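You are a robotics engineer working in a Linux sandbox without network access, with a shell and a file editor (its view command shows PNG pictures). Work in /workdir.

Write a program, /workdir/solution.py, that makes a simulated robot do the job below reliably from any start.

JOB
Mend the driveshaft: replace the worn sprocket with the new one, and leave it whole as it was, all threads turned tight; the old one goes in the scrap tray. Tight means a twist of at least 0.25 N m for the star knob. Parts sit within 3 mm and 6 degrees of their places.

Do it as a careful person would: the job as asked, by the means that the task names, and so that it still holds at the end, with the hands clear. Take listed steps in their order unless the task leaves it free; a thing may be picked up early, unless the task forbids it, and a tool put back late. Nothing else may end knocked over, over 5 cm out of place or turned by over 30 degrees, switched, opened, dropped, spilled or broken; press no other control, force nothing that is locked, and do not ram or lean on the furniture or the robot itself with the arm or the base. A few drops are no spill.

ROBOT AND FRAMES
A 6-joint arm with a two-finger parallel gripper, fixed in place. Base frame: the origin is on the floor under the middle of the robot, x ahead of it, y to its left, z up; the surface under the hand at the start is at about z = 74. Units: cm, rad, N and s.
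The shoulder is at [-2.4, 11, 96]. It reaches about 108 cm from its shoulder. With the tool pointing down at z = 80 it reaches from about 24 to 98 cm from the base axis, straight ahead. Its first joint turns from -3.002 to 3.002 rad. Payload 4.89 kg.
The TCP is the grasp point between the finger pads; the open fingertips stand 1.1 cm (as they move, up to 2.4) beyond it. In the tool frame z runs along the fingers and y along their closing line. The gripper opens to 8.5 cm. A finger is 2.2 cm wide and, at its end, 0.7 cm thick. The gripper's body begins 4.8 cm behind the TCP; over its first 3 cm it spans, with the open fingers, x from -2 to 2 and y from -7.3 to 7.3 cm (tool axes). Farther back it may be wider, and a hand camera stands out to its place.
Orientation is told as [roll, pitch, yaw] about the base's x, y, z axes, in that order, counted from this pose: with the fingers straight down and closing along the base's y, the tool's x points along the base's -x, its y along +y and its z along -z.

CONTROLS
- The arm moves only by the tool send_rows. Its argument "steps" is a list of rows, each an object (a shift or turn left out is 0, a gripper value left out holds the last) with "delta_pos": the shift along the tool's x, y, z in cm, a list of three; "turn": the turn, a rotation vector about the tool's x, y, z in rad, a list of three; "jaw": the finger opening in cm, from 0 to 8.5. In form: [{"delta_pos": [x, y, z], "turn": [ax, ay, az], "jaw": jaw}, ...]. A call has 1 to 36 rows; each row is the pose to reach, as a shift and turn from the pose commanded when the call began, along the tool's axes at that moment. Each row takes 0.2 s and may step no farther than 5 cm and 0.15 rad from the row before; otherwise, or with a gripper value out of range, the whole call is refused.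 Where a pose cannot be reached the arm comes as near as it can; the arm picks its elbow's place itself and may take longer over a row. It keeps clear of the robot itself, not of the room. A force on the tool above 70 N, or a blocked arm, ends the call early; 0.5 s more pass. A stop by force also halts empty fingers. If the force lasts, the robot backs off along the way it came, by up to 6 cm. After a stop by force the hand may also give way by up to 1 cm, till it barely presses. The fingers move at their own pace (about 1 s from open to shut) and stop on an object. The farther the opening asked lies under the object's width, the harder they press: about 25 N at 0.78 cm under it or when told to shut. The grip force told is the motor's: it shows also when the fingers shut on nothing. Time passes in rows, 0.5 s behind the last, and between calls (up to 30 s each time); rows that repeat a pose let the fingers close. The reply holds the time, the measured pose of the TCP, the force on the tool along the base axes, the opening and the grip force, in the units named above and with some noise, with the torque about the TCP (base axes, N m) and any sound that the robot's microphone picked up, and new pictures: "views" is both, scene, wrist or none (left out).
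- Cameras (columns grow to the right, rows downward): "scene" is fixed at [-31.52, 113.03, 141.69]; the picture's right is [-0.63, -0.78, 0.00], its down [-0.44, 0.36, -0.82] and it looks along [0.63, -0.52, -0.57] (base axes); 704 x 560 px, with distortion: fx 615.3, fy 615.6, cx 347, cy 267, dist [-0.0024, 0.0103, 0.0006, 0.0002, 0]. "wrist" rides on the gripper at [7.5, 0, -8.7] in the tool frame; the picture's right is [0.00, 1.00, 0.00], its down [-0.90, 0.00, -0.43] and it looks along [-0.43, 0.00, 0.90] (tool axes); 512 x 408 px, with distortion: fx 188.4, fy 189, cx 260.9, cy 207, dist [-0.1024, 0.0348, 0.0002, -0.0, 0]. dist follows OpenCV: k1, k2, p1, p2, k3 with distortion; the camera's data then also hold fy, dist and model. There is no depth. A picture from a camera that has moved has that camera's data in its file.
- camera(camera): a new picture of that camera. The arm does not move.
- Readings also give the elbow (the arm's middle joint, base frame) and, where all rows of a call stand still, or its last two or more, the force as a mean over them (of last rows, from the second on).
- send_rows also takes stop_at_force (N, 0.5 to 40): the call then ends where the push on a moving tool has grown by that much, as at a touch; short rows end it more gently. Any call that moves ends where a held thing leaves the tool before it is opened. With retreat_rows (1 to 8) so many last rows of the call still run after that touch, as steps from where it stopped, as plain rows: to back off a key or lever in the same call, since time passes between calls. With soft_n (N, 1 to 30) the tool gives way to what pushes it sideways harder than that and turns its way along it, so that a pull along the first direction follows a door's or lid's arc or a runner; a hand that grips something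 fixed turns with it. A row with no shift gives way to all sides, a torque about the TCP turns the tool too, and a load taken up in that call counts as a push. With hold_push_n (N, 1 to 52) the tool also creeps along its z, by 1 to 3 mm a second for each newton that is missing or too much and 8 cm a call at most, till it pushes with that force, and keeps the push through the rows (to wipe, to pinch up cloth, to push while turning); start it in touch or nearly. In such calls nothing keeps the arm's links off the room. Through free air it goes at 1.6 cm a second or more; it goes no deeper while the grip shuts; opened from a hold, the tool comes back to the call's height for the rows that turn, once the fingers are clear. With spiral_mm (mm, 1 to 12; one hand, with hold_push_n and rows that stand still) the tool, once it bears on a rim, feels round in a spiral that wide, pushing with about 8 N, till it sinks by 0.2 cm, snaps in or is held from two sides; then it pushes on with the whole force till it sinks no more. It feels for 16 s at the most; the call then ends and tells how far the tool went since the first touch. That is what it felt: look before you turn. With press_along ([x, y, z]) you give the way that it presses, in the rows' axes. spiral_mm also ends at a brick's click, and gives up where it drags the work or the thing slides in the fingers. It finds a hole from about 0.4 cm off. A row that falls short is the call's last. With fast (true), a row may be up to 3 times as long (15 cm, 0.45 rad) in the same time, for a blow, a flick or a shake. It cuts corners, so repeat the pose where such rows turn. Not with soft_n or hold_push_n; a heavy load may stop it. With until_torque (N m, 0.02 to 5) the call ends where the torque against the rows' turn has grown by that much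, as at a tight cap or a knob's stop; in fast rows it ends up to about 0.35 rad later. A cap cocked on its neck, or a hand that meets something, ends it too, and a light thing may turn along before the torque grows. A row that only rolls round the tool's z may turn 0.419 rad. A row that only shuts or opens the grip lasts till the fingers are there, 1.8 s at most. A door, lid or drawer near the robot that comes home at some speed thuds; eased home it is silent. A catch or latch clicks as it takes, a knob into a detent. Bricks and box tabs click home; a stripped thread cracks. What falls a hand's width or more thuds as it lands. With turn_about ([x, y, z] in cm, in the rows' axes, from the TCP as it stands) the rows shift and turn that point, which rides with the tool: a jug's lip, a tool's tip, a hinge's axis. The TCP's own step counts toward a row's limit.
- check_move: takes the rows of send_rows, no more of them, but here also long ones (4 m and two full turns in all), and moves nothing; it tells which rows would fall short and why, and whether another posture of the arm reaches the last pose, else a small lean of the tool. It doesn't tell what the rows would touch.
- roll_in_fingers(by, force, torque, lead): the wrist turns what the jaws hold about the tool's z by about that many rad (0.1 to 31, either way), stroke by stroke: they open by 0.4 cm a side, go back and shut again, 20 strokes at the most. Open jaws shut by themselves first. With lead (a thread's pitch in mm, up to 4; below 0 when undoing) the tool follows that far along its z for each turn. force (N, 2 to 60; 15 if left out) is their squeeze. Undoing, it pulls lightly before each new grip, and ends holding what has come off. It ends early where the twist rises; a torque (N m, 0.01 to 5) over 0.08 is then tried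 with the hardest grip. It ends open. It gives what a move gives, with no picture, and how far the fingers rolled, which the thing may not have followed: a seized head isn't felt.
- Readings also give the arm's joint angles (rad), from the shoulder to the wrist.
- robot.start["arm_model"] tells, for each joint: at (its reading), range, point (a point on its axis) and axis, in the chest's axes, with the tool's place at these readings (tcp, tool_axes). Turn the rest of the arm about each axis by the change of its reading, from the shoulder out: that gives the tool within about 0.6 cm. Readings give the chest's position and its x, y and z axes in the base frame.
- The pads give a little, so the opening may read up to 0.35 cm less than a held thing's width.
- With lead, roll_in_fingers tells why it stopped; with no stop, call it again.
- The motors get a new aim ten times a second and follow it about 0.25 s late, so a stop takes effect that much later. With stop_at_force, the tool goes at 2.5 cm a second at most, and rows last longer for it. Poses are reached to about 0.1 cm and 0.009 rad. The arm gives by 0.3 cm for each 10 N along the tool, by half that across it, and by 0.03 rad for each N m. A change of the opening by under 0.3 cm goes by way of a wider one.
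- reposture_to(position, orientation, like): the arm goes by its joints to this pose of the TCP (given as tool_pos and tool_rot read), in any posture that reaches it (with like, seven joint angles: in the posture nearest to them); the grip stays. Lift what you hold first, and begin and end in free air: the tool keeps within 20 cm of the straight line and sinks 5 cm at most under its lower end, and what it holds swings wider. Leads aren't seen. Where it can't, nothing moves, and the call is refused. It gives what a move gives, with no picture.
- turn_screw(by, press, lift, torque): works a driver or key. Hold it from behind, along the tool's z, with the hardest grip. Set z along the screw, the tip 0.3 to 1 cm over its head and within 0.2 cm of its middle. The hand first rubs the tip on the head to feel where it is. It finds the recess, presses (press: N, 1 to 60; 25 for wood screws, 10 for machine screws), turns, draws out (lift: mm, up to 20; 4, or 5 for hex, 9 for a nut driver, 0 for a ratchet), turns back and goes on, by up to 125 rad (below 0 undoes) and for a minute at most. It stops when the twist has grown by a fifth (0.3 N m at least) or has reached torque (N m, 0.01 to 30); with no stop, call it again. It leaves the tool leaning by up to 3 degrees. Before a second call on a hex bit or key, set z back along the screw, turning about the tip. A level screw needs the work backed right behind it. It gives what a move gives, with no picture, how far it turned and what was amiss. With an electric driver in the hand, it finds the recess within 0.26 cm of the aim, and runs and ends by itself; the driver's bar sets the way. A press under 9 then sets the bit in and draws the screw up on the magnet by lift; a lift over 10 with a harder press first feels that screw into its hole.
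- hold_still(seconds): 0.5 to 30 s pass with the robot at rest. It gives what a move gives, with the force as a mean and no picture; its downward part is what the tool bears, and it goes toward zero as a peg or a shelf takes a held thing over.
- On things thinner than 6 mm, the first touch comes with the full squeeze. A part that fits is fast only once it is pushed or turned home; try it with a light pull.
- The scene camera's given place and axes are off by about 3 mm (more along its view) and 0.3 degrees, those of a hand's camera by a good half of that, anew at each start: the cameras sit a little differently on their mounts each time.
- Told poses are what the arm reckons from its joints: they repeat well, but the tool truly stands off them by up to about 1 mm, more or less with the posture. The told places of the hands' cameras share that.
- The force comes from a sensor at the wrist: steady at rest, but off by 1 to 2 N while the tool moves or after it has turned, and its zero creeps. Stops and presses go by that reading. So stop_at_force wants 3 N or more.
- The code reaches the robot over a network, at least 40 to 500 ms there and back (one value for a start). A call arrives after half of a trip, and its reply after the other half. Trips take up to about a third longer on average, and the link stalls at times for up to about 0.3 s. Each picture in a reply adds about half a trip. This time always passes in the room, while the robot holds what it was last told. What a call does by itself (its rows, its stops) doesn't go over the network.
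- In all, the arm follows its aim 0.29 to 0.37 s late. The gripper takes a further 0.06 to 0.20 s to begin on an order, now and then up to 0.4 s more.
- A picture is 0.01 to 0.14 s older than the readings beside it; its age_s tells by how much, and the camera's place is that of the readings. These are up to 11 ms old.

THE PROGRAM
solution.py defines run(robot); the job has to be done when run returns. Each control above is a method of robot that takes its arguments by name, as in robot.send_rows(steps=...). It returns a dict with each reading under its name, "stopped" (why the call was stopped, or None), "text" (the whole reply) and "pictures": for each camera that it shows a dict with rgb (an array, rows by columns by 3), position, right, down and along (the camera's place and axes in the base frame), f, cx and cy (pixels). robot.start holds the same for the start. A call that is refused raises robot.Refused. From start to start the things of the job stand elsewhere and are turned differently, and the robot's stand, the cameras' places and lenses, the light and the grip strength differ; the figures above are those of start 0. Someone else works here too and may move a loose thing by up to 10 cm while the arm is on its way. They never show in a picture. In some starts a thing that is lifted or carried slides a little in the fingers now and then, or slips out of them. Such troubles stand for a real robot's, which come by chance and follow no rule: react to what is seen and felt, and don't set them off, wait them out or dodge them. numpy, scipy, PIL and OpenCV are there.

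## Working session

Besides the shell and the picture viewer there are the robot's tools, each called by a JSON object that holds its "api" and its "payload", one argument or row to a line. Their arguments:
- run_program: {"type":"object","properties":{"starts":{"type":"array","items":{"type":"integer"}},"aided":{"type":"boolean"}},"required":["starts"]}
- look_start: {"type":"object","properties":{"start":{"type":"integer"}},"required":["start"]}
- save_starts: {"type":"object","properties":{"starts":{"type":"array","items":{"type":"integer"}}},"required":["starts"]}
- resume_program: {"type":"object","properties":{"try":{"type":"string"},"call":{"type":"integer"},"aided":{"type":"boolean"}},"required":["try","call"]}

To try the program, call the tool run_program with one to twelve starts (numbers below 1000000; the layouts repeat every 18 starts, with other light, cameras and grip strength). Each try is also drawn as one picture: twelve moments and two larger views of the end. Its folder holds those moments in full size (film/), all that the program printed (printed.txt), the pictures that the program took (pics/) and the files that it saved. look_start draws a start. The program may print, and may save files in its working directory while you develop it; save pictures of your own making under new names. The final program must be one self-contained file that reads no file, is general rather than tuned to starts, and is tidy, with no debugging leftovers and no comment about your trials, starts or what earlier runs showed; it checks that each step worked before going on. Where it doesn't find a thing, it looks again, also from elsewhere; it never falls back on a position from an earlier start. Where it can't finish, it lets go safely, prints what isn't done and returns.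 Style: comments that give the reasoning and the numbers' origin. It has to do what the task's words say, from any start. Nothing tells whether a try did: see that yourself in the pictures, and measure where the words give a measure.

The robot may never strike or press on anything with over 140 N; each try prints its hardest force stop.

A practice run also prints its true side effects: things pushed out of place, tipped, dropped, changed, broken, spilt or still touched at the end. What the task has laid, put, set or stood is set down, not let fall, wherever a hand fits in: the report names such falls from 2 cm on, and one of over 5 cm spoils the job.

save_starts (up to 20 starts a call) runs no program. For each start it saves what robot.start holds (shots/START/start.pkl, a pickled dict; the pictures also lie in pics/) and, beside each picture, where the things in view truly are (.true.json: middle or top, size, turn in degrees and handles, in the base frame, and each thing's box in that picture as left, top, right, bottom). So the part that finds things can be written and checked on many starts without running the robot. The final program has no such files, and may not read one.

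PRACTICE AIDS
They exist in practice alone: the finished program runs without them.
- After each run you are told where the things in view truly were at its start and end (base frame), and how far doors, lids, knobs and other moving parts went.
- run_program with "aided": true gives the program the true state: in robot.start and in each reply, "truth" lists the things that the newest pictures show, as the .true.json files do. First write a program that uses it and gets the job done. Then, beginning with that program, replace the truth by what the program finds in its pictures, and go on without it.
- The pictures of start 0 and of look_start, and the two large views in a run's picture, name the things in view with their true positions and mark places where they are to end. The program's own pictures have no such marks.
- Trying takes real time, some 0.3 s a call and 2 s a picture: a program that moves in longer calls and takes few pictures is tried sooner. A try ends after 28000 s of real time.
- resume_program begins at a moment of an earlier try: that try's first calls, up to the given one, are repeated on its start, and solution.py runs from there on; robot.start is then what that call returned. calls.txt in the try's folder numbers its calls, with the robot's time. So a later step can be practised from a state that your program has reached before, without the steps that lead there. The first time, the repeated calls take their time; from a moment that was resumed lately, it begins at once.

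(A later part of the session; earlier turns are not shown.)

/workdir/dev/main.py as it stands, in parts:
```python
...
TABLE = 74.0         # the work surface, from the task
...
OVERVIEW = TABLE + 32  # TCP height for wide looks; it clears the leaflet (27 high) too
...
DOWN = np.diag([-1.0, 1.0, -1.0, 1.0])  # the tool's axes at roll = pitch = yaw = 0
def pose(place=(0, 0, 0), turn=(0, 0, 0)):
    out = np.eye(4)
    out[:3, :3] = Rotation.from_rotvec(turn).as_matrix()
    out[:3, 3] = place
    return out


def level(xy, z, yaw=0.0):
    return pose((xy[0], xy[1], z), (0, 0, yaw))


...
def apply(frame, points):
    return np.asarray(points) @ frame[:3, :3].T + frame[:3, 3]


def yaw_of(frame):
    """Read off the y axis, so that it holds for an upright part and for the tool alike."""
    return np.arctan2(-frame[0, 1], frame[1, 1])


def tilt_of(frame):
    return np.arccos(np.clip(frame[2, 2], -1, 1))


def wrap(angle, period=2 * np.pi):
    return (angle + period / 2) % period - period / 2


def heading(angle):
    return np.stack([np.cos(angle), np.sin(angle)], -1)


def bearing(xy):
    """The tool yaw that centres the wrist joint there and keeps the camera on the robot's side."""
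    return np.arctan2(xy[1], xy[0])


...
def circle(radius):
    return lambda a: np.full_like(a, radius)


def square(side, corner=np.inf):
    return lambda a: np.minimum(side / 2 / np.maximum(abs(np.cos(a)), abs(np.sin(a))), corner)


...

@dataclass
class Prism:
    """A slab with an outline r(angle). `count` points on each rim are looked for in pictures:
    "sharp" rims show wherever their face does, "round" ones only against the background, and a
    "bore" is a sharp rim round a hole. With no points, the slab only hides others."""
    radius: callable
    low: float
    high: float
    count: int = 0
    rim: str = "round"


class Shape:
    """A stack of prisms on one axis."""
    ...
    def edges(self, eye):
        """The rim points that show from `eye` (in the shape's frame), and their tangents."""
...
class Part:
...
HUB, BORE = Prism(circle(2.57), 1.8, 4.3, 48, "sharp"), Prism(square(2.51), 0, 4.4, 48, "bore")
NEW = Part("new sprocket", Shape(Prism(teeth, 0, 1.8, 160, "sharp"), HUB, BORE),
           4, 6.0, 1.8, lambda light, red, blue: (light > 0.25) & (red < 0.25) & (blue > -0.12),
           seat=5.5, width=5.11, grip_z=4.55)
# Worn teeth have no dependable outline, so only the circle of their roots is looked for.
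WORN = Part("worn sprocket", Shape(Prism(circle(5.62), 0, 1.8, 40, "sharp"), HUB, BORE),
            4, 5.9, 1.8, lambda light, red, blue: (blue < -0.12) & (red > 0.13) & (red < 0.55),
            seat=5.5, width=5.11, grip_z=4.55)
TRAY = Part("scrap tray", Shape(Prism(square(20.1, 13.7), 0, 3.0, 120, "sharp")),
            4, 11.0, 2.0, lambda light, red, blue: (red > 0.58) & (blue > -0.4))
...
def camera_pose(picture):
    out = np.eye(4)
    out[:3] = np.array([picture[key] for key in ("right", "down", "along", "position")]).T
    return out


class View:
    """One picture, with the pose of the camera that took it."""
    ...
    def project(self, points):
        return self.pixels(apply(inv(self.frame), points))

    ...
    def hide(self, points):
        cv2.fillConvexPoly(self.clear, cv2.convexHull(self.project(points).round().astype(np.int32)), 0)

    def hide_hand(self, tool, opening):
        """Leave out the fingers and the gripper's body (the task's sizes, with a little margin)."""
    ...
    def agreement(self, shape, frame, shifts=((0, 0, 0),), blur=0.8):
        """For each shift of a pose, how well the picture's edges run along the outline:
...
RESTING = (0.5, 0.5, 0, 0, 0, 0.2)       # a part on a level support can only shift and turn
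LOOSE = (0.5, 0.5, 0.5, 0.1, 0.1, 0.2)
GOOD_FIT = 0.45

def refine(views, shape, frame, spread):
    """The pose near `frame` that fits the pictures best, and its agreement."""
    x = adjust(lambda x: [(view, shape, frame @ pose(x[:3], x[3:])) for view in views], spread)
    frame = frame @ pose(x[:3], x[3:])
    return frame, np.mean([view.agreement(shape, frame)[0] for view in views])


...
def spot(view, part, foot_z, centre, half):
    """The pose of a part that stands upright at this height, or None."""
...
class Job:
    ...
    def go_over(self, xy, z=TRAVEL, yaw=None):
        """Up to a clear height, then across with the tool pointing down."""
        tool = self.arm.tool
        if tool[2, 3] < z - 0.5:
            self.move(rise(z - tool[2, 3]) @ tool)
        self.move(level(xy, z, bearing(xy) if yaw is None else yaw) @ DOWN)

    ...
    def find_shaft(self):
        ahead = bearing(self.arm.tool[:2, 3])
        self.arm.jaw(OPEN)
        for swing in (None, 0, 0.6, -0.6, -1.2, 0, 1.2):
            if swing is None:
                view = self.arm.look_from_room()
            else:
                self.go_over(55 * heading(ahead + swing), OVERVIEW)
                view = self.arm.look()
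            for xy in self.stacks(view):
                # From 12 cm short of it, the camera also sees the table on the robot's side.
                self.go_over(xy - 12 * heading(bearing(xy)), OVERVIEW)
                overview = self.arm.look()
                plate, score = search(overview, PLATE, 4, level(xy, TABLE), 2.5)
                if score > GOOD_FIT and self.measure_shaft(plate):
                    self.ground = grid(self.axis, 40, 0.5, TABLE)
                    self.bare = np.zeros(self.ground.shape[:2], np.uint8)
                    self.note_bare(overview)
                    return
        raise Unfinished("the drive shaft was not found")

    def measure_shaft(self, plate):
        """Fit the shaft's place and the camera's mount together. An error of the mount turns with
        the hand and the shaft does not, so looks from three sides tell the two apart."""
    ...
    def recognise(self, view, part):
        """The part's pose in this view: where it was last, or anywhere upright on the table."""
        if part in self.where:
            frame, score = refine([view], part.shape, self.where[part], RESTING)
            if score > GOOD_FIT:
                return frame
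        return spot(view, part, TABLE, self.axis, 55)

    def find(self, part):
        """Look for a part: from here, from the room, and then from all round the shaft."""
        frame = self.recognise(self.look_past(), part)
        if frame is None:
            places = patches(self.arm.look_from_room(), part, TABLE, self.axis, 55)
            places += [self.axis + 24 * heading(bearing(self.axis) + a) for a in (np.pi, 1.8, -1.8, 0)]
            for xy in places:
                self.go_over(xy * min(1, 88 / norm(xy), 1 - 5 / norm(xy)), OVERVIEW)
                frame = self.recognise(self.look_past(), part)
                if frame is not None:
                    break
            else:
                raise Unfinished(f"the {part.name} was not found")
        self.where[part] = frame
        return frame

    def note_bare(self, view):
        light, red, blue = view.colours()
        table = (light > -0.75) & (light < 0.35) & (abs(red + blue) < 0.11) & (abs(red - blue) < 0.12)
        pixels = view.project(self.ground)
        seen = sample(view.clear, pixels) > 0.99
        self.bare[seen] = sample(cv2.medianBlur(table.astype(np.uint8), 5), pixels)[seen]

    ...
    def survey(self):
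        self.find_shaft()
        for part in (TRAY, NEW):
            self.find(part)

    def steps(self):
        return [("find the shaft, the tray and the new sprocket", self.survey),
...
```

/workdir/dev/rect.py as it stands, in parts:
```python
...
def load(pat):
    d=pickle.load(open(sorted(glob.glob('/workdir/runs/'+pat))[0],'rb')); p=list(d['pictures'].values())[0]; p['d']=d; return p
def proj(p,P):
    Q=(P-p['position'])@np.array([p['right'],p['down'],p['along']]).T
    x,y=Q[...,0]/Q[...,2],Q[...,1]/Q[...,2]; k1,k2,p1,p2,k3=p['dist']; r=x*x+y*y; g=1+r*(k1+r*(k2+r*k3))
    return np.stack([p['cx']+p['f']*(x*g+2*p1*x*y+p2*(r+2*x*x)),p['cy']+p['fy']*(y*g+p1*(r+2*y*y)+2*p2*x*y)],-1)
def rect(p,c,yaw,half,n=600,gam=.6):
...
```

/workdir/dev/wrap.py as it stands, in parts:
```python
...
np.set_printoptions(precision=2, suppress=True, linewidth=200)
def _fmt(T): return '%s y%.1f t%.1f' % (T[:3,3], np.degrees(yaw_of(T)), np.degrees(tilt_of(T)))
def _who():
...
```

```bash
cd /workdir && cat > /tmp/w.py <<'E'
import sys; sys.path.insert(0,'dev')
from rect import *
import glob
print([f.split('/')[-1] for f in sorted(glob.glob('runs/005*/*pkl'))])
L=[rect(load('005*/%02d*pkl'%i),[39.24,60.46,81.3],-45,8) for i in (15,16,17,18)]
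p=load('005*/21*pkl'); print([t for t in p['d']['truth']] if 'truth' in p['d'] else p['d'].keys())
cv2.imwrite('/tmp/a.png',np.vstack([np.hstack(L[:2]),np.hstack(L[2:])]))
E
python3 /tmp/w.py; cat dev/dims.py | head -80
```

```text
['00_knobdown.pkl', '01_knob.pkl', '02_knob.pkl', '03_knob.pkl', '04_collar.pkl', '05_collar.pkl', '06_collar.pkl', '07_collar.pkl', '08_collargrip.pkl', '09_collarup.pkl', '10_collarheld.pkl', '11_collardown.pkl', '12_collardown.pkl', '13_collardown.pkl', '14_collardown.pkl', '15_worn.pkl', '16_worn.pkl', '17_worn.pkl', '18_worn.pkl', '19_worngrip.pkl', '20_wornup.pkl', '21_tray.pkl', '22_shaft.pkl', '23_shaft.pkl', '24_shaft.pkl', '25_shaftside.pkl', '26_shaftside.pkl', '27_sc.pkl']
[{'name': 'new sprocket', 'centre': [27.7, 41.4, 76.2], 'size': [12.2, 12.2, 4.4], 'yaw': 132.0, 'tilt': 0, 'foot_top_z': [74.0, 78.4]}, {'name': 'spacer collar', 'centre': [25.1, 52.0, 75.0], 'size': [4.3, 4.3, 2.0], 'yaw': -45.0, 'tilt': 0, 'foot_top_z': [74.0, 76.0]}, {'name': 'star knob', 'centre': [19.3, 60.4, 75.4], 'size': [5.0, 4.5, 2.9], 'yaw': 105.0, 'tilt': 0, 'foot_top_z': [74.0, 76.9]}, {'name': 'worn sprocket', 'centre': [18.4, 86.3, 76.6], 'size': [12.2, 12.2, 4.4], 'yaw': -45.0, 'tilt': 0, 'foot_top_z': [74.4, 78.8]}, {'name': 'scrap tray', 'top': [18.4, 86.3, 74.4], 'size': [19.4, 19.4], 'yaw': -45.0}, {'name': 'scrap tray', 'centre': [18.4, 86.3, 75.5], 'size': [20.0, 20.0, 3.0], 'yaw': -45.0, 'tilt': 0, 'foot_top_z': [74.0, 77.0]}, {'name': 'leaflet', 'centre': [58.2, 83.9, 87.3], 'size': [42.0, 19.3, 26.5], 'yaw': -60.0, 'tilt': 0, 'foot_top_z': [74.0, 100.5]}]
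import sys; sys.path.insert(0,'dev')
from v0 import *
from rect import load
from scipy.optimize import least_squares
def V(p,gap=58): v=View(load(p+'*pkl')); v.gap=gap; return v
D=dict(cx=0,cy=0,cz=0,ax=0,ay=0,az=0,sx=39.24,sy=60.46,syaw=-.785,kyaw=-.785,plate=14.8,pz=.8,k0=2.2,k1=.28,k2=0,kz0=1.5,kz1=2.8,fl=1.9,flz=.25,
 col=2.15,cz0=0.05,cz1=1.95,cb=2.55,hub=2.55,hz=4.35,sb=2.53,dz=2,t0=6.45,t1=6.35,t2=6.0,t3=5.6,t4=5.55,nx=27.7,ny=41.4,nyaw=np.radians(132),mx=36.5,my=43.2,myaw=np.radians(131),
 Kx=19.34,Ky=60.44,Kyaw=np.radians(105),Cx=25.08,Cy=51.98,Cyaw=-.785,bl=10,blz=2.2)
names=list(D); x0=np.array(list(D.values()),float)
sig=np.array([dict(cx=.15,cy=.15,cz=.2,ax=.003,ay=.003,az=.003,cz0=.05,cz1=.05,hz=.05).get(n,1) for n in names])
def shapes(d):
    star=lambda a:d['k0']+d['k1']*np.cos(6*a)+d['k2']*np.cos(12*a)
    teeth=lambda a:np.interp(abs(np.degrees(a)%18-9),[0,2,4,6.5,9],[d['t%d'%i] for i in range(5)])
    return dict(knob=Shape([(star,d['kz0'],d['kz1'],72,'sil'),(circle(d['fl']),0,d['flz'],0,'sil')]),
      plate=Shape([(square(d['plate']),0,d['pz'],120,'top'),(circle(6.7),5.5,7.5,0,'sil'),(circle(2.8),7.5,14.9,0,'sil')]),
      bare=Shape([(square(d['plate']),0,d['pz'],120,'top'),(circle(2.2),2,13,0,'sil')]),
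      collar=Shape([(circle(d['col']),d['cz0'],d['cz1'],48,'sil'),(square(d['cb']),0,2,40,'bore')]),
      new=Shape([(teeth,0,d['dz'],160,'top'),(circle(d['hub']),d['dz'],d['hz'],48,'top'),(square(d['sb']),0,4.4,40,'bore')]))
def poses(d): return dict(S=pose([d['sx'],d['sy'],74],[0,0,d['syaw']]),k=pose([d['sx'],d['sy'],85.9],[0,0,d['kyaw']]),c=pose([d['sx'],d['sy'],83.9],[0,0,d['syaw']]),**{k:pose([d[k+'x'],d[k+'y'],74],[0,0,d[k+'yaw']]) for k in 'nmKC'})
O=[]
for i in (2,3,4,5,6,9):
    v=V('002*/%02d'%i); O+=[(v,'plate','S'),(v,'knob','k')]
O+=[(V('002*/00'),'new','m')]+[(V('006*/%02d'%i),'new','n') for i in range(5)]
O+=[(V('005*/%02d'%i),'knob','K') for i in range(4)]+[(V('005*/%02d'%i),'collar','c') for i in range(4,8)]+[(V('005*/%02d'%i),'collar','C') for i in range(11,15)]+[(V('005*/%02d'%i),'bare','S') for i in range(22,27)]
def state(x):
    d=dict(zip(names,x)); S=shapes(d); P=poses(d); E=pose(x[:3],x[3:6])
    return [(v,S[s],inv(v.T@E)@P[p]) for v,s,p in O]
x=x0.copy()
for reach in (5,3,2,2):
    Ms=[match(v,s,M,reach) for v,s,M in state(x)]
    def res(x,sep=False):
        L=[((v.px(apply(M,s.P[i]))-q)*n).sum(1)*np.sqrt(w) for (v,s,M),(i,q,n,w) in zip(state(x),Ms)]
        return L if sep else np.concatenate(L+[(x-x0)/sig*.3])
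    x=least_squares(res,x,loss='cauchy',f_scale=.5,x_scale='jac',max_nfev=15).x
print({n:round(float(a),4) for n,a in zip(names,x)})
print([(o[1],round(float(np.median(abs(r))),2)) for o,r in zip(O,res(x,True))])
ims=[]
for j in (2,3,13,17,18,19,25,26):
    v,s,M=state(x)[j]; uv=v.px(apply(M,s.P[Ms[j][0]])); c=(uv.max(0)+uv.min(0))/2; k=440/np.ptp(uv,axis=0).max()
    im=cv2.warpAffine(v.pic['rgb'][:,:,::-1],np.array([[k,0,250-k*c[0]],[0,k,250-k*c[1]]]),(500,500),flags=cv2.INTER_CUBIC); im=(255*(im/255)**.6).astype('u1')
    for p in (uv-c)*k+250: cv2.circle(im,tuple(p.round().astype(int)),1,(0,0,255),-1)
    ims.append(im)
cv2.imwrite('/tmp/a.png',np.vstack([np.hstack(ims[:4]),np.hstack(ims[4:])]))
import re
def toolpose(run,k):
    L=open(__import__('glob').glob('runs/'+run+'/printed.txt')[0]).read().split('\n'); n=-1
    for l in L:
        m=re.search(r'(?:tool_pos:| p) (\[.*?\])(?: ; tool_rot:| r) (\[.*?\])',l)
        if m: last=m
        if l.startswith('   shot'):
            n+=1
            if n==k:
                T=pose(eval(last[1])); T[:3,:3]=Rotation.from_euler('xyz',eval(last[2])).as_matrix()@np.diag([-1.,1,-1]); return T
d=dict(zip(names,x)); S=shapes(d); P=poses(d)
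np.set_printoptions(precision=3,suppress=True,linewidth=200)
for run,ks,s,p in (('002*',(2,3,4,5,6,9),'knob','k'),('005*',range(4,8),'collar','c'),('005*',range(22,25),'bare','S'),('006*',range(5),'new','n')):
  for k in ks:
    v=V('%s/%02d'%(run,k)); H=toolpose(run,k); y=np.zeros(4)
    f=lambda y: inv(v.T)@pose(y[:3])@P[p]@pose(turn=[0,0,y[3]])
    for reach in (4,2,2):
        i,q,n,w=match(v,S[s],f(y),reach)
        y=least_squares(lambda y:np.r_[((v.px(apply(f(y),S[s].P[i]))-q)*n).sum(1)*np.sqrt(w),y[2]*1e3],y,loss='soft_l1',f_scale=.5).x
    W=v.T@f(y); print(run,k,s,'mount',(inv(H)@v.T)[:3,3],'tool',H[:3,3],'yaw %.0f'%np.degrees(np.arctan2(-H[1,0],-H[0,0])),'world',W[:3,3],'in tool',(inv(H)@W)[:3,3],'%.2f'%np.degrees(y[3]))
```

View /tmp/a.png

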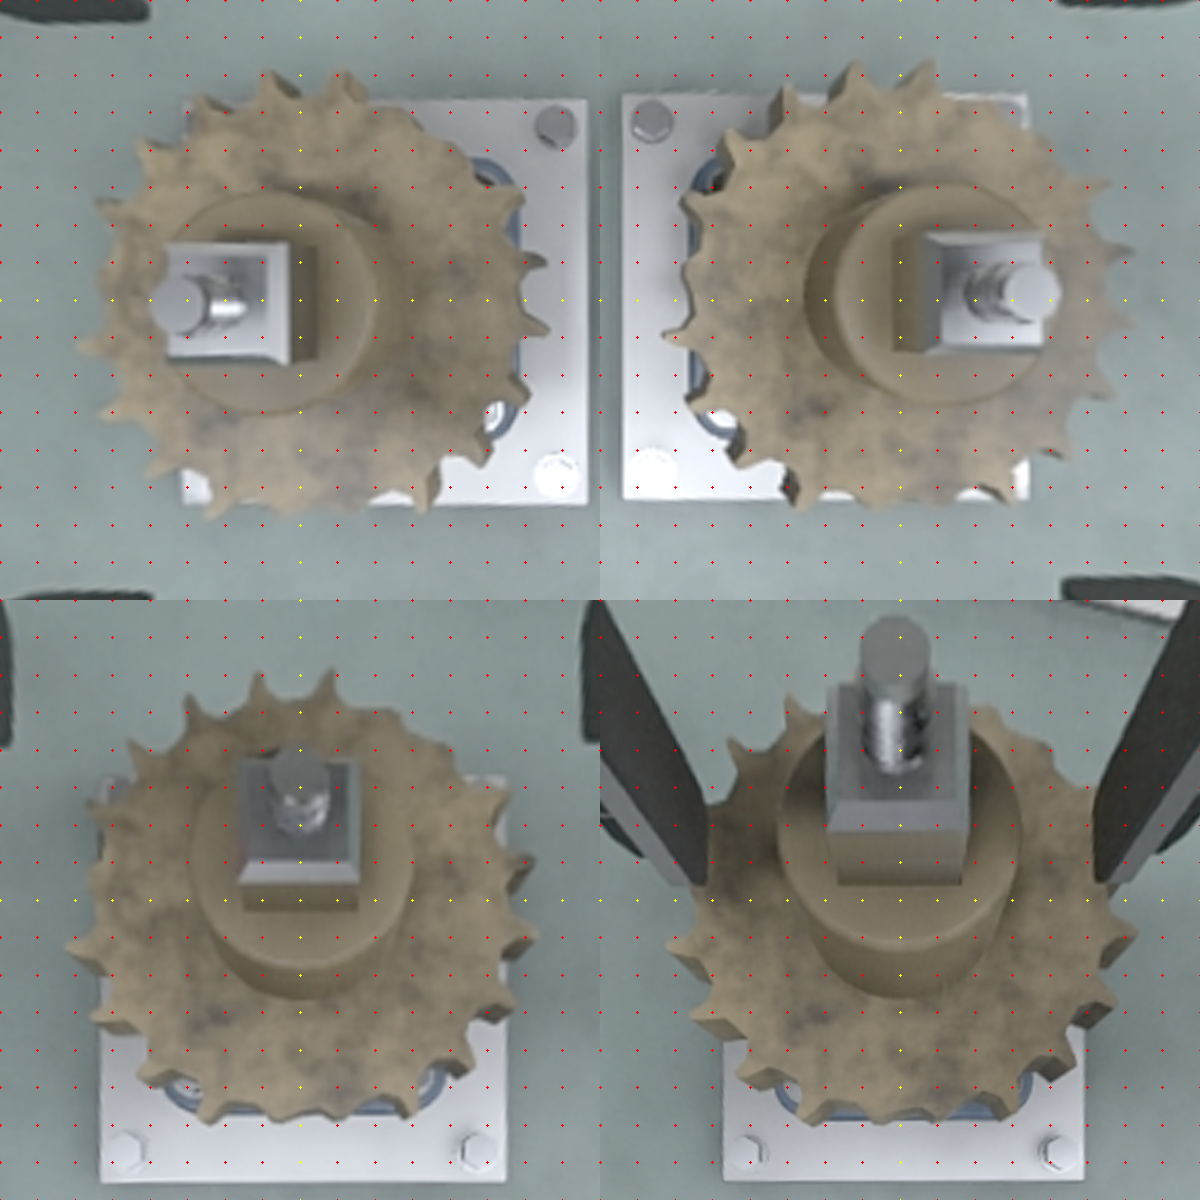

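```bash
cd /workdir && cat > /tmp/w.py <<'E'
import sys; sys.path.insert(0,'dev')
from rect import *
rows=[]
for i in (15,16,17,18):
    p=load('005*/%02d*pkl'%i)
    a=np.radians(np.arange(0,360,.2)); r=np.arange(7,4.8,-.0125)
    A,R=np.meshgrid(a,r); A=A+np.radians(-45)
    P=np.stack([39.24+R*np.cos(A),60.46+R*np.sin(A),R*0+81.3],-1)
    uv=proj(p,P).astype('f4'); im=cv2.remap(p['rgb'],uv[...,0],uv[...,1],cv2.INTER_CUBIC)[:,:,::-1].copy()
    im=(255*(im/255)**.6).astype('u1')
    for k in range(20): im[::4,k*90]=(0,0,255)
    for rr in (5.5,6,6.5): im[int((7-rr)/.0125),::6]=(0,0,255)
    rows.append(im)
cv2.imwrite('/tmp/a.png',np.vstack(rows))
E
python3 /tmp/w.py; ls runs/008_start1 runs/008_start1/pics | head -60
```

```text
runs/008_start1:
calls.txt
film
film.png
log.pkl
pics
printed.txt
solution.py

runs/008_start1/pics:
000_scene.json
000_scene.png
000_wrist.json
000_wrist.png
002_scene.json
002_scene.png
004_wrist.json
004_wrist.png
007_wrist.json
007_wrist.png
010_wrist.json
010_wrist.png
013_wrist.json
013_wrist.png
014_wrist.json
014_wrist.png
015_scene.json
015_scene.png
019_wrist.json
019_wrist.png
020_wrist.json
020_wrist.png
021_scene.json
021_scene.png
023_wrist.json
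023_wrist.png
028_wrist.json
028_wrist.png
039_wrist.json
039_wrist.png
053_wrist.json
053_wrist.png
067_wrist.json
067_wrist.png
081_wrist.json
081_wrist.png
094_wrist.json
094_wrist.png
107_wrist.json
107_wrist.png
120_wrist.json
120_wrist.png
122_wrist.json
122_wrist.png
125_wrist.json
125_wrist.png
129_wrist.json
129_wrist.png
134_wrist.json
134_wrist.png
```

View /tmp/a.png

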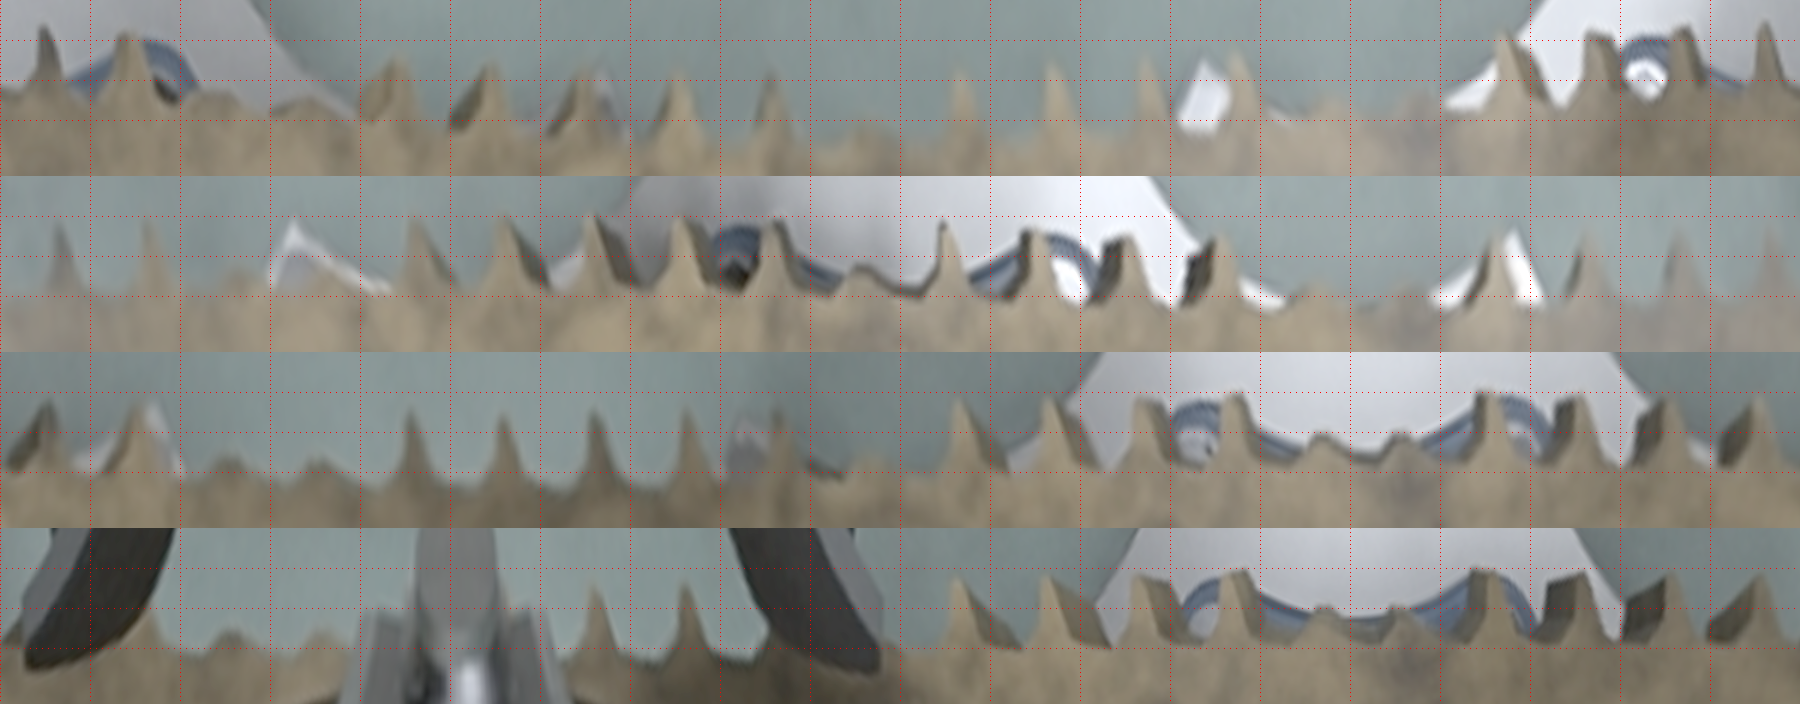

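```bash
cd /workdir && cat > dev/off.py <<'E'
import sys,pickle,glob; sys.path.insert(0,'/workdir/dev')
from main import *
np.set_printoptions(precision=2,suppress=True,linewidth=200)
def fmt(T): return '%s y%.1f t%.1f' % (T[:3,3], np.degrees(yaw_of(T)), np.degrees(tilt_of(T)))
def loadlog(run):
    L=pickle.load(open(glob.glob('/workdir/runs/'+run+'/log.pkl')[0],'rb'))
    for n,kw,r in L:
        for p in r.get('pictures',{}).values(): p['rgb']=cv2.imdecode(p['rgb'],1)
    return L
def tool(r): return pose(r['tool_pos'],Rotation.from_euler('xyz',r['tool_rot']).as_rotvec())@DOWN
def mount(run,L):
    import re
    M=inv(tool(L[0][2]))@camera_pose(L[0][2]['pictures']['wrist'])
    for l in open(glob.glob('/workdir/runs/'+run+'/printed.txt')[0]):
        if 'calib' in l:
            a=[np.array(x.split(),float) for x in re.findall(r'\[(.*?)\]',l)]
            return M@pose(a[0][4:7],a[1]/1000)
    return M
def view(L,i,M):
    r=L[i][2]; v=View(r['pictures']['wrist'],tool(r)@M); v.hide_hand(tool(r),r['width']); return v
def truth(r,name):
    for t in r.get('truth') or []:
        if t['name']==name and 'centre' in t: return level(t['centre'],t['foot_top_z'][0],np.radians(t['yaw'])),t
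    return None,None
def draw(v,shape,f,size=400,gam=.6):
    P,_=shape.edges(apply(inv(f),v.frame[:3,3])); uv=v.project(apply(f,P)); c=(uv.max(0)+uv.min(0))/2; k=size*.85/np.ptp(uv,axis=0).max()
    im=v.picture['rgb'][:,:,::-1].copy(); im=(255*(im/255)**gam).astype('u1'); im[v.clear==0,0]=200
    im=cv2.warpAffine(im,np.array([[k,0,size/2-k*c[0]],[0,k,size/2-k*c[1]]]),(size,size),flags=cv2.INTER_CUBIC)
    for p in (uv-c)*k+size/2: cv2.circle(im,tuple(p.round().astype(int)),1,(0,0,255),-1)
    return im
def sheet(ims,cols=4,out='/tmp/a.png'):
    ims=list(ims)
    while len(ims)%cols: ims.append(ims[0]*0)
    cv2.imwrite(out,np.vstack([np.hstack(ims[i:i+cols]) for i in range(0,len(ims),cols)]))
E
cat > /tmp/w.py <<'E'
import sys; sys.path.insert(0,'dev')
from off import *
from scipy.optimize import minimize
C=[]
for run in ('008_start0','008_start1'):
    L=loadlog(run); M=mount(run,L)
    for i,(n,kw,r) in enumerate(L):
        if 'wrist' in r.get('pictures',{}) and 'tool_pos' in r:
            f,t=truth(r,'worn sprocket'); c,_=truth(r,'spacer collar')
            if f is not None and c is not None and c[2,3]<80: C.append((run,i,view(L,i,M),f,r['tool_pos']))
print(len(C))
def shp(p,n=160):
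    prof=lambda a: np.interp(np.degrees(a),[0,p[0],p[1],p[2],p[3],p[4]],[p[5],p[6],p[7],p[8],p[9],p[10]],period=18)
    return Shape(Prism(prof,0,1.8,n,'sharp'),HUB,BORE)
p0=np.array([5,8,10,12.5,15,5.5,5.55,5.85,6.45,5.9,5.55])
S=shp(p0)
F=[refine([v],S,f,RESTING) for _,_,v,f,_ in C]
for c,(f,s) in zip(C,F): print(c[0],c[1],c[4],'%.2f old %.2f'%(s,c[2].agreement(WORN.shape,f)[0]),fmt(f))
sheet([draw(c[2],S,f[0],500) for c,f in zip(C,F)][:12])
E
python3 /tmp/w.py
```

```text
58
008_start0 126 [22.84, 43.03, 82.14] 0.00 old 0.00 [39.2 60.5 79.5] y-45.0 t0.0
008_start0 130 [22.83, 43.0, 76.71] 0.00 old 0.00 [39.2 60.5 79.5] y-45.0 t0.0
008_start0 134 [22.77, 42.92, 93.01] 0.28 old 0.07 [39.26 60.55 79.5 ] y-43.5 t0.0
008_start0 136 [39.15, 60.45, 92.99] 0.57 old 0.45 [39.22 60.44 79.5 ] y-43.9 t0.0
008_start0 140 [41.57, 52.5, 106.03] 0.55 old 0.47 [39.23 60.4  79.5 ] y-43.9 t0.0
008_start0 143 [39.19, 60.33, 88.55] 0.55 old 0.38 [39.23 60.45 79.5 ] y-43.9 t0.0
008_start0 146 [39.27, 60.43, 92.99] 0.55 old 0.45 [39.23 60.46 79.5 ] y-43.9 t0.0
008_start0 150 [41.61, 51.78, 106.02] 0.53 old 0.40 [39.25 60.4  79.5 ] y-43.8 t0.0
008_start0 152 [23.39, 36.15, 106.0] 0.47 old 0.41 [39.27 60.44 79.5 ] y-43.7 t0.0
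008_start0 155 [39.33, 60.5, 88.59] 0.57 old 0.41 [39.26 60.46 79.5 ] y-43.8 t0.0
008_start0 158 [39.32, 60.55, 93.03] 0.54 old 0.41 [39.22 60.47 79.5 ] y-43.9 t0.0
008_start0 162 [41.63, 51.79, 106.12] 0.52 old 0.40 [39.23 60.41 79.5 ] y-43.7 t0.0
008_start0 164 [23.4, 36.2, 105.93] 0.45 old 0.35 [39.24 60.42 79.5 ] y-43.5 t0.0
008_start0 166 [15.43, 63.71, 106.03] 0.53 old 0.36 [39.2  60.45 79.5 ] y-43.7 t0.0
008_start0 168 [52.11, 40.33, 105.97] 0.53 old 0.36 [39.21 60.45 79.5 ] y-43.8 t0.0
008_start0 170 [47.97, 73.81, 105.95] 0.55 old 0.41 [39.2  60.49 79.5 ] y-43.6 t0.0
008_start0 173 [39.2, 60.48, 88.56] 0.56 old 0.41 [39.27 60.48 79.5 ] y-43.8 t0.0
008_start0 176 [39.13, 60.46, 92.98] 0.55 old 0.42 [39.23 60.47 79.5 ] y-43.9 t0.0
008_start0 180 [41.61, 51.69, 105.96] 0.54 old 0.44 [39.27 60.39 79.5 ] y-43.7 t0.0
008_start0 183 [39.28, 60.41, 88.56] 0.56 old 0.40 [39.25 60.46 79.5 ] y-43.8 t0.0
008_start0 186 [39.25, 60.39, 92.97] 0.55 old 0.45 [39.22 60.46 79.5 ] y-43.9 t0.0
008_start0 190 [41.61, 52.46, 105.92] 0.54 old 0.47 [39.19 60.43 79.5 ] y-43.9 t0.0
008_start0 193 [39.21, 60.45, 88.52] 0.55 old 0.38 [39.24 60.45 79.5 ] y-43.8 t0.0
008_start0 196 [39.2, 60.43, 93.02] 0.55 old 0.43 [39.22 60.46 79.5 ] y-43.9 t0.0
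008_start0 200 [41.59, 51.71, 106.03] 0.55 old 0.43 [39.25 60.39 79.5 ] y-43.9 t0.0
008_start1 126 [35.04, 37.47, 82.17] 0.00 old 0.00 [35.7 56.9 79.5] y-45.0 t0.0
008_start1 130 [34.91, 37.41, 76.76] 0.00 old 0.00 [35.7 56.9 79.5] y-45.0 t0.0
008_start1 134 [34.83, 37.33, 92.98] 0.24 old 0.03 [35.88 56.81 79.5 ] y-44.7 t0.0
008_start1 136 [35.8, 56.95, 93.04] 0.57 old 0.47 [35.76 56.88 79.5 ] y-44.1 t0.0
008_start1 140 [47.47, 74.09, 106.04] 0.63 old 0.66 [35.75 56.99 79.5 ] y-44.2 t0.0
008_start1 143 [35.69, 56.95, 88.53] 0.58 old 0.49 [35.76 56.88 79.5 ] y-44.0 t0.0
008_start1 145 [35.77, 56.92, 84.08] 0.56 old 0.40 [35.76 56.9  79.5 ] y-43.9 t0.0
008_start1 148 [35.79, 56.96, 93.05] 0.53 old 0.41 [35.74 56.9  79.5 ] y-44.2 t0.0
008_start1 152 [47.46, 74.2, 105.91] 0.62 old 0.66 [35.72 56.98 79.5 ] y-44.2 t0.0
008_start1 155 [35.68, 56.96, 88.59] 0.58 old 0.48 [35.75 56.89 79.5 ] y-44.1 t0.0
008_start1 157 [35.68, 56.89, 84.07] 0.56 old 0.41 [35.74 56.87 79.5 ] y-43.9 t0.0
008_start1 160 [35.77, 56.96, 92.97] 0.54 old 0.45 [35.77 56.88 79.5 ] y-44.1 t0.0
008_start1 164 [47.48, 74.1, 105.96] 0.62 old 0.65 [35.78 56.94 79.5 ] y-44.3 t0.0
008_start1 167 [35.66, 56.9, 88.58] 0.60 old 0.51 [35.76 56.88 79.5 ] y-44.0 t0.0
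008_start1 169 [35.79, 56.96, 84.08] 0.55 old 0.41 [35.76 56.9  79.5 ] y-43.9 t0.0
008_start1 172 [35.73, 56.84, 93.04] 0.55 old 0.47 [35.76 56.91 79.5 ] y-44.2 t0.0
008_start1 175 [35.76, 56.89, 88.58] 0.58 old 0.43 [35.74 56.88 79.5 ] y-44.0 t0.0
008_start1 178 [35.8, 56.94, 92.95] 0.55 old 0.46 [35.77 56.9  79.5 ] y-44.1 t0.0
008_start1 182 [47.47, 74.15, 105.91] 0.63 old 0.66 [35.77 56.97 79.5 ] y-44.2 t0.0
008_start1 185 [35.72, 56.89, 88.55] 0.61 old 0.52 [35.75 56.88 79.5 ] y-44.1 t0.0
008_start1 187 [35.72, 56.91, 84.07] 0.54 old 0.38 [35.76 56.9  79.5 ] y-43.9 t0.0
008_start1 190 [35.81, 56.93, 92.94] 0.54 old 0.44 [35.76 56.89 79.5 ] y-44.1 t0.0
008_start1 194 [47.43, 74.11, 106.0] 0.63 old 0.67 [35.76 56.95 79.5 ] y-44.2 t0.0
008_start1 197 [35.65, 56.91, 88.52] 0.61 old 0.50 [35.75 56.92 79.5 ] y-44.1 t0.0
008_start1 199 [35.75, 56.92, 84.06] 0.52 old 0.38 [35.74 56.9  79.5 ] y-44.0 t0.0
008_start1 202 [35.86, 56.95, 92.97] 0.56 old 0.47 [35.77 56.9  79.5 ] y-44.2 t0.0
008_start1 206 [47.41, 74.09, 106.02] 0.63 old 0.65 [35.72 56.92 79.5 ] y-44.2 t0.0
008_start1 209 [35.62, 56.89, 88.48] 0.61 old 0.48 [35.75 56.88 79.5 ] y-44.1 t0.0
008_start1 211 [35.81, 56.9, 84.07] 0.55 old 0.41 [35.77 56.9  79.5 ] y-43.9 t0.0
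008_start1 214 [35.75, 56.92, 92.9] 0.54 old 0.43 [35.75 56.89 79.5 ] y-44.2 t0.0
008_start1 218 [47.41, 74.11, 105.96] 0.63 old 0.66 [35.77 56.97 79.5 ] y-44.3 t0.0
008_start1 221 [35.69, 56.89, 88.53] 0.59 old 0.48 [35.72 56.88 79.5 ] y-44.1 t0.0
008_start1 223 [35.72, 56.93, 84.11] 0.57 old 0.43 [35.75 56.9  79.5 ] y-44.0 t0.0
```

View /tmp/a.png

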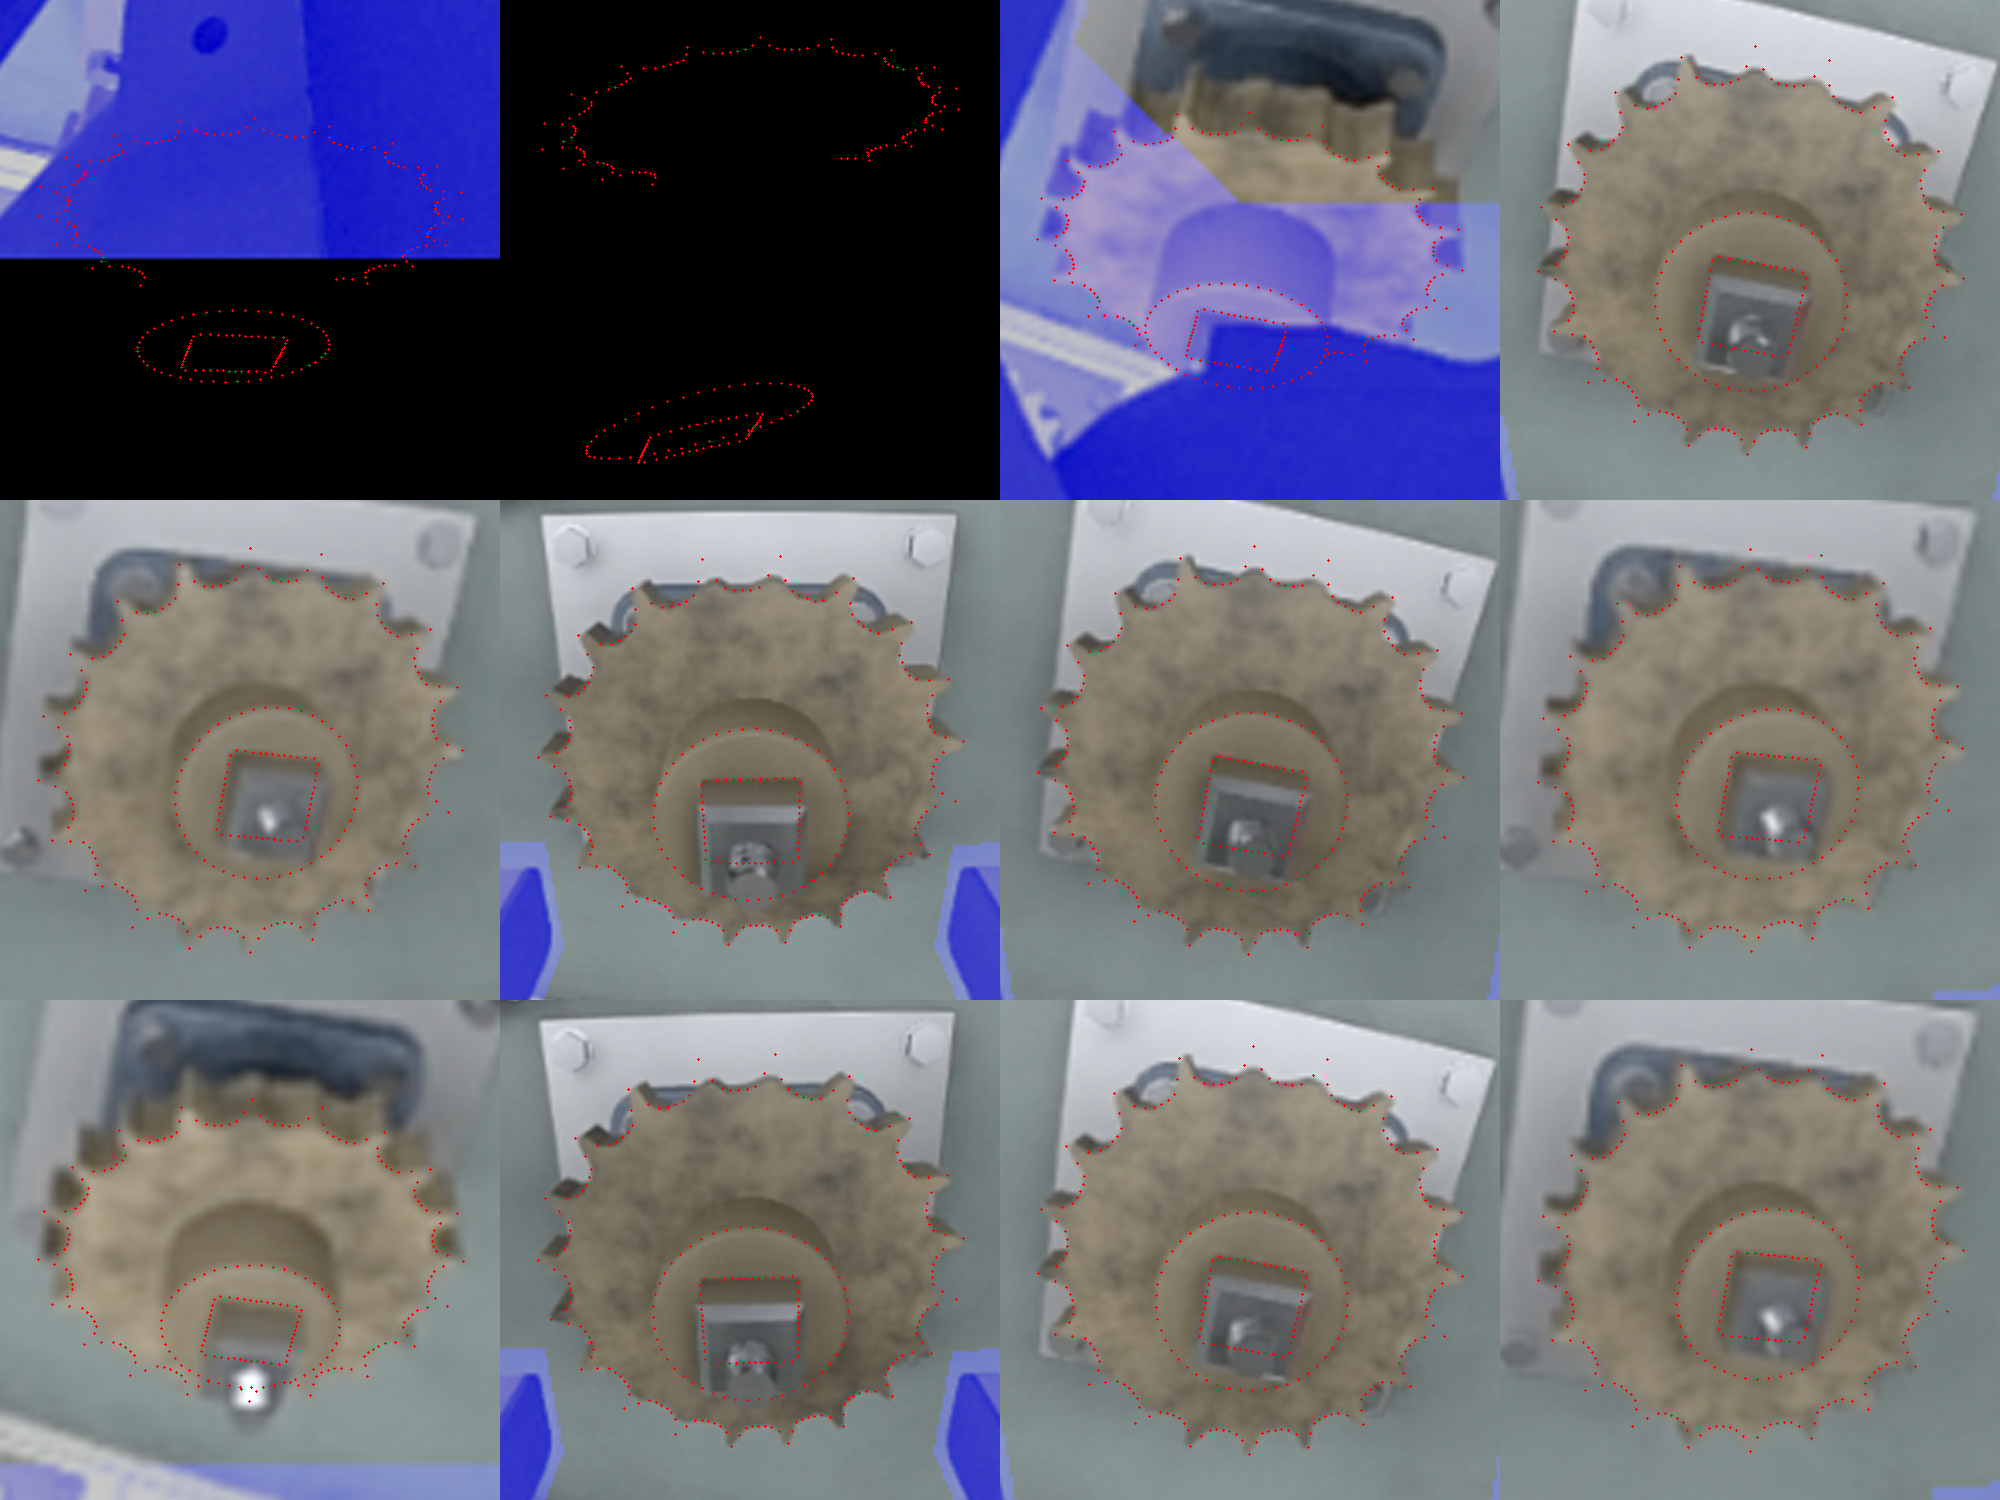

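```bash
cd /workdir && cat > /tmp/w.py <<'E'
import sys; sys.path.insert(0,'dev')
from off import *
from scipy.optimize import minimize
C=[]
for run,I in (('008_start0',(136,140,143,152)),('008_start1',(136,140,143,145))):
    L=loadlog(run); M=mount(run,L)
    for i in I:
        f,t=truth(L[i][2],'worn sprocket'); v=view(L,i,M)
        v.hide(apply(f,Shape(Prism(square(2.5),4.4,6,8),Prism(circle(.6),6,7.4)).hull))
        C.append((v,f))
def shp(p,n=160):
    prof=lambda a: np.interp(np.degrees(a),[p[11],p[0],p[1],p[2],p[3],p[4]],[p[5],p[6],p[7],p[8],p[9],p[10]],period=18)
    return Shape(Prism(prof,0,1.8,n,'sharp'),HUB,BORE)
p0=np.array([6,9,11,13.5,16,5.5,5.55,5.85,6.45,5.9,5.55,1])
S=shp(p0)
F=[level(refine([v],S,f,RESTING)[0][:2,3],f[2,3],yaw_of(f)) for v,f in C]
sc=lambda S:np.array([v.agreement(S,f)[0] for (v,_),f in zip(C,F)])
print(sc(S))
for k in ([0,2,4,7],):
  g=lambda p:Shape(Prism(lambda a:np.interp(abs(wrap(np.degrees(a)-p[0],18)),[0,p[1],p[2],9],p[3:7]),0,1.8,160,'sharp'),HUB,BORE)
  p=np.array([11,2.3,5,6.45,5.87,5.55,5.5]); print(sc(g(p)))
  r=minimize(lambda p:-sc(g(p)).mean(),p,method='Powell',bounds=[(10,12),(1,4),(4.1,7.5),(6.2,6.7),(5.6,6.2),(5.4,5.8),(5.3,5.7)],options=dict(maxfev=500)); print(r.x,sc(g(r.x)))
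E
python3 /tmp/w.py
```

```text
[0.58 0.55 0.62 0.51 0.58 0.62 0.62 0.7 ]
[0.56 0.55 0.61 0.51 0.56 0.6  0.61 0.69]
[11.23  1.01  5.53  6.2   5.86  5.45  5.42] [0.62 0.63 0.67 0.59 0.65 0.74 0.7  0.73]
```

```bash
cd /workdir && python3 - <<'E'
s=open('dev/main.py').read()
def rep(a,b):
    global s
    assert s.count(a)==1,(s.count(a),a)
    s=s.replace(a,b)
rep('''@dataclass
class Prism:''','''def worn_teeth(a):
    """The same twenty, worn to points from one side. Some are broken off; the gaps remain."""
    return np.interp(abs(wrap(np.degrees(a) - 11.2, 18)), [0, 1.2, 5.4, 9], [6.25, 5.9, 5.5, 5.47])


@dataclass
class Prism:''')
rep('''# Worn teeth have no dependable outline, so only the circle of their roots is looked for.
WORN = Part("worn sprocket", Shape(Prism(circle(5.62), 0, 1.8, 40, "sharp"), HUB, BORE),''','''WORN = Part("worn sprocket", Shape(Prism(worn_teeth, 0, 1.8, 160, "sharp"), HUB, BORE),''')
rep('GOOD_FIT = 0.45','GOOD_FIT = 0.4')
rep('''        return spot(view, part, TABLE, self.axis, 55)
''','''        return spot(view, part, TABLE, self.axis, 55)
''')
rep('''self.go_over(xy * min(1, 88 / norm(xy), 1 - 5 / norm(xy)), OVERVIEW)''','''self.go_over(heading(bearing(xy)) * np.clip(norm(xy) - 5, 47, 88), OVERVIEW)''')
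rep('''                    self.note_bare(overview)
''','''                    self.note_bare(overview)
                    for part in (TRAY, NEW):
                        frame = self.recognise(overview, part)
                        if frame is not None:
                            self.where[part] = frame
''')
rep('''        for part in (TRAY, NEW):
            self.find(part)
''','''        for part in (TRAY, NEW):
            if part not in self.where:
                self.find(part)
''')
open('dev/main.py','w').write(s)
E
cat dev/main.py dev/wrap.py > solution.py
```

```text
(no output)
```

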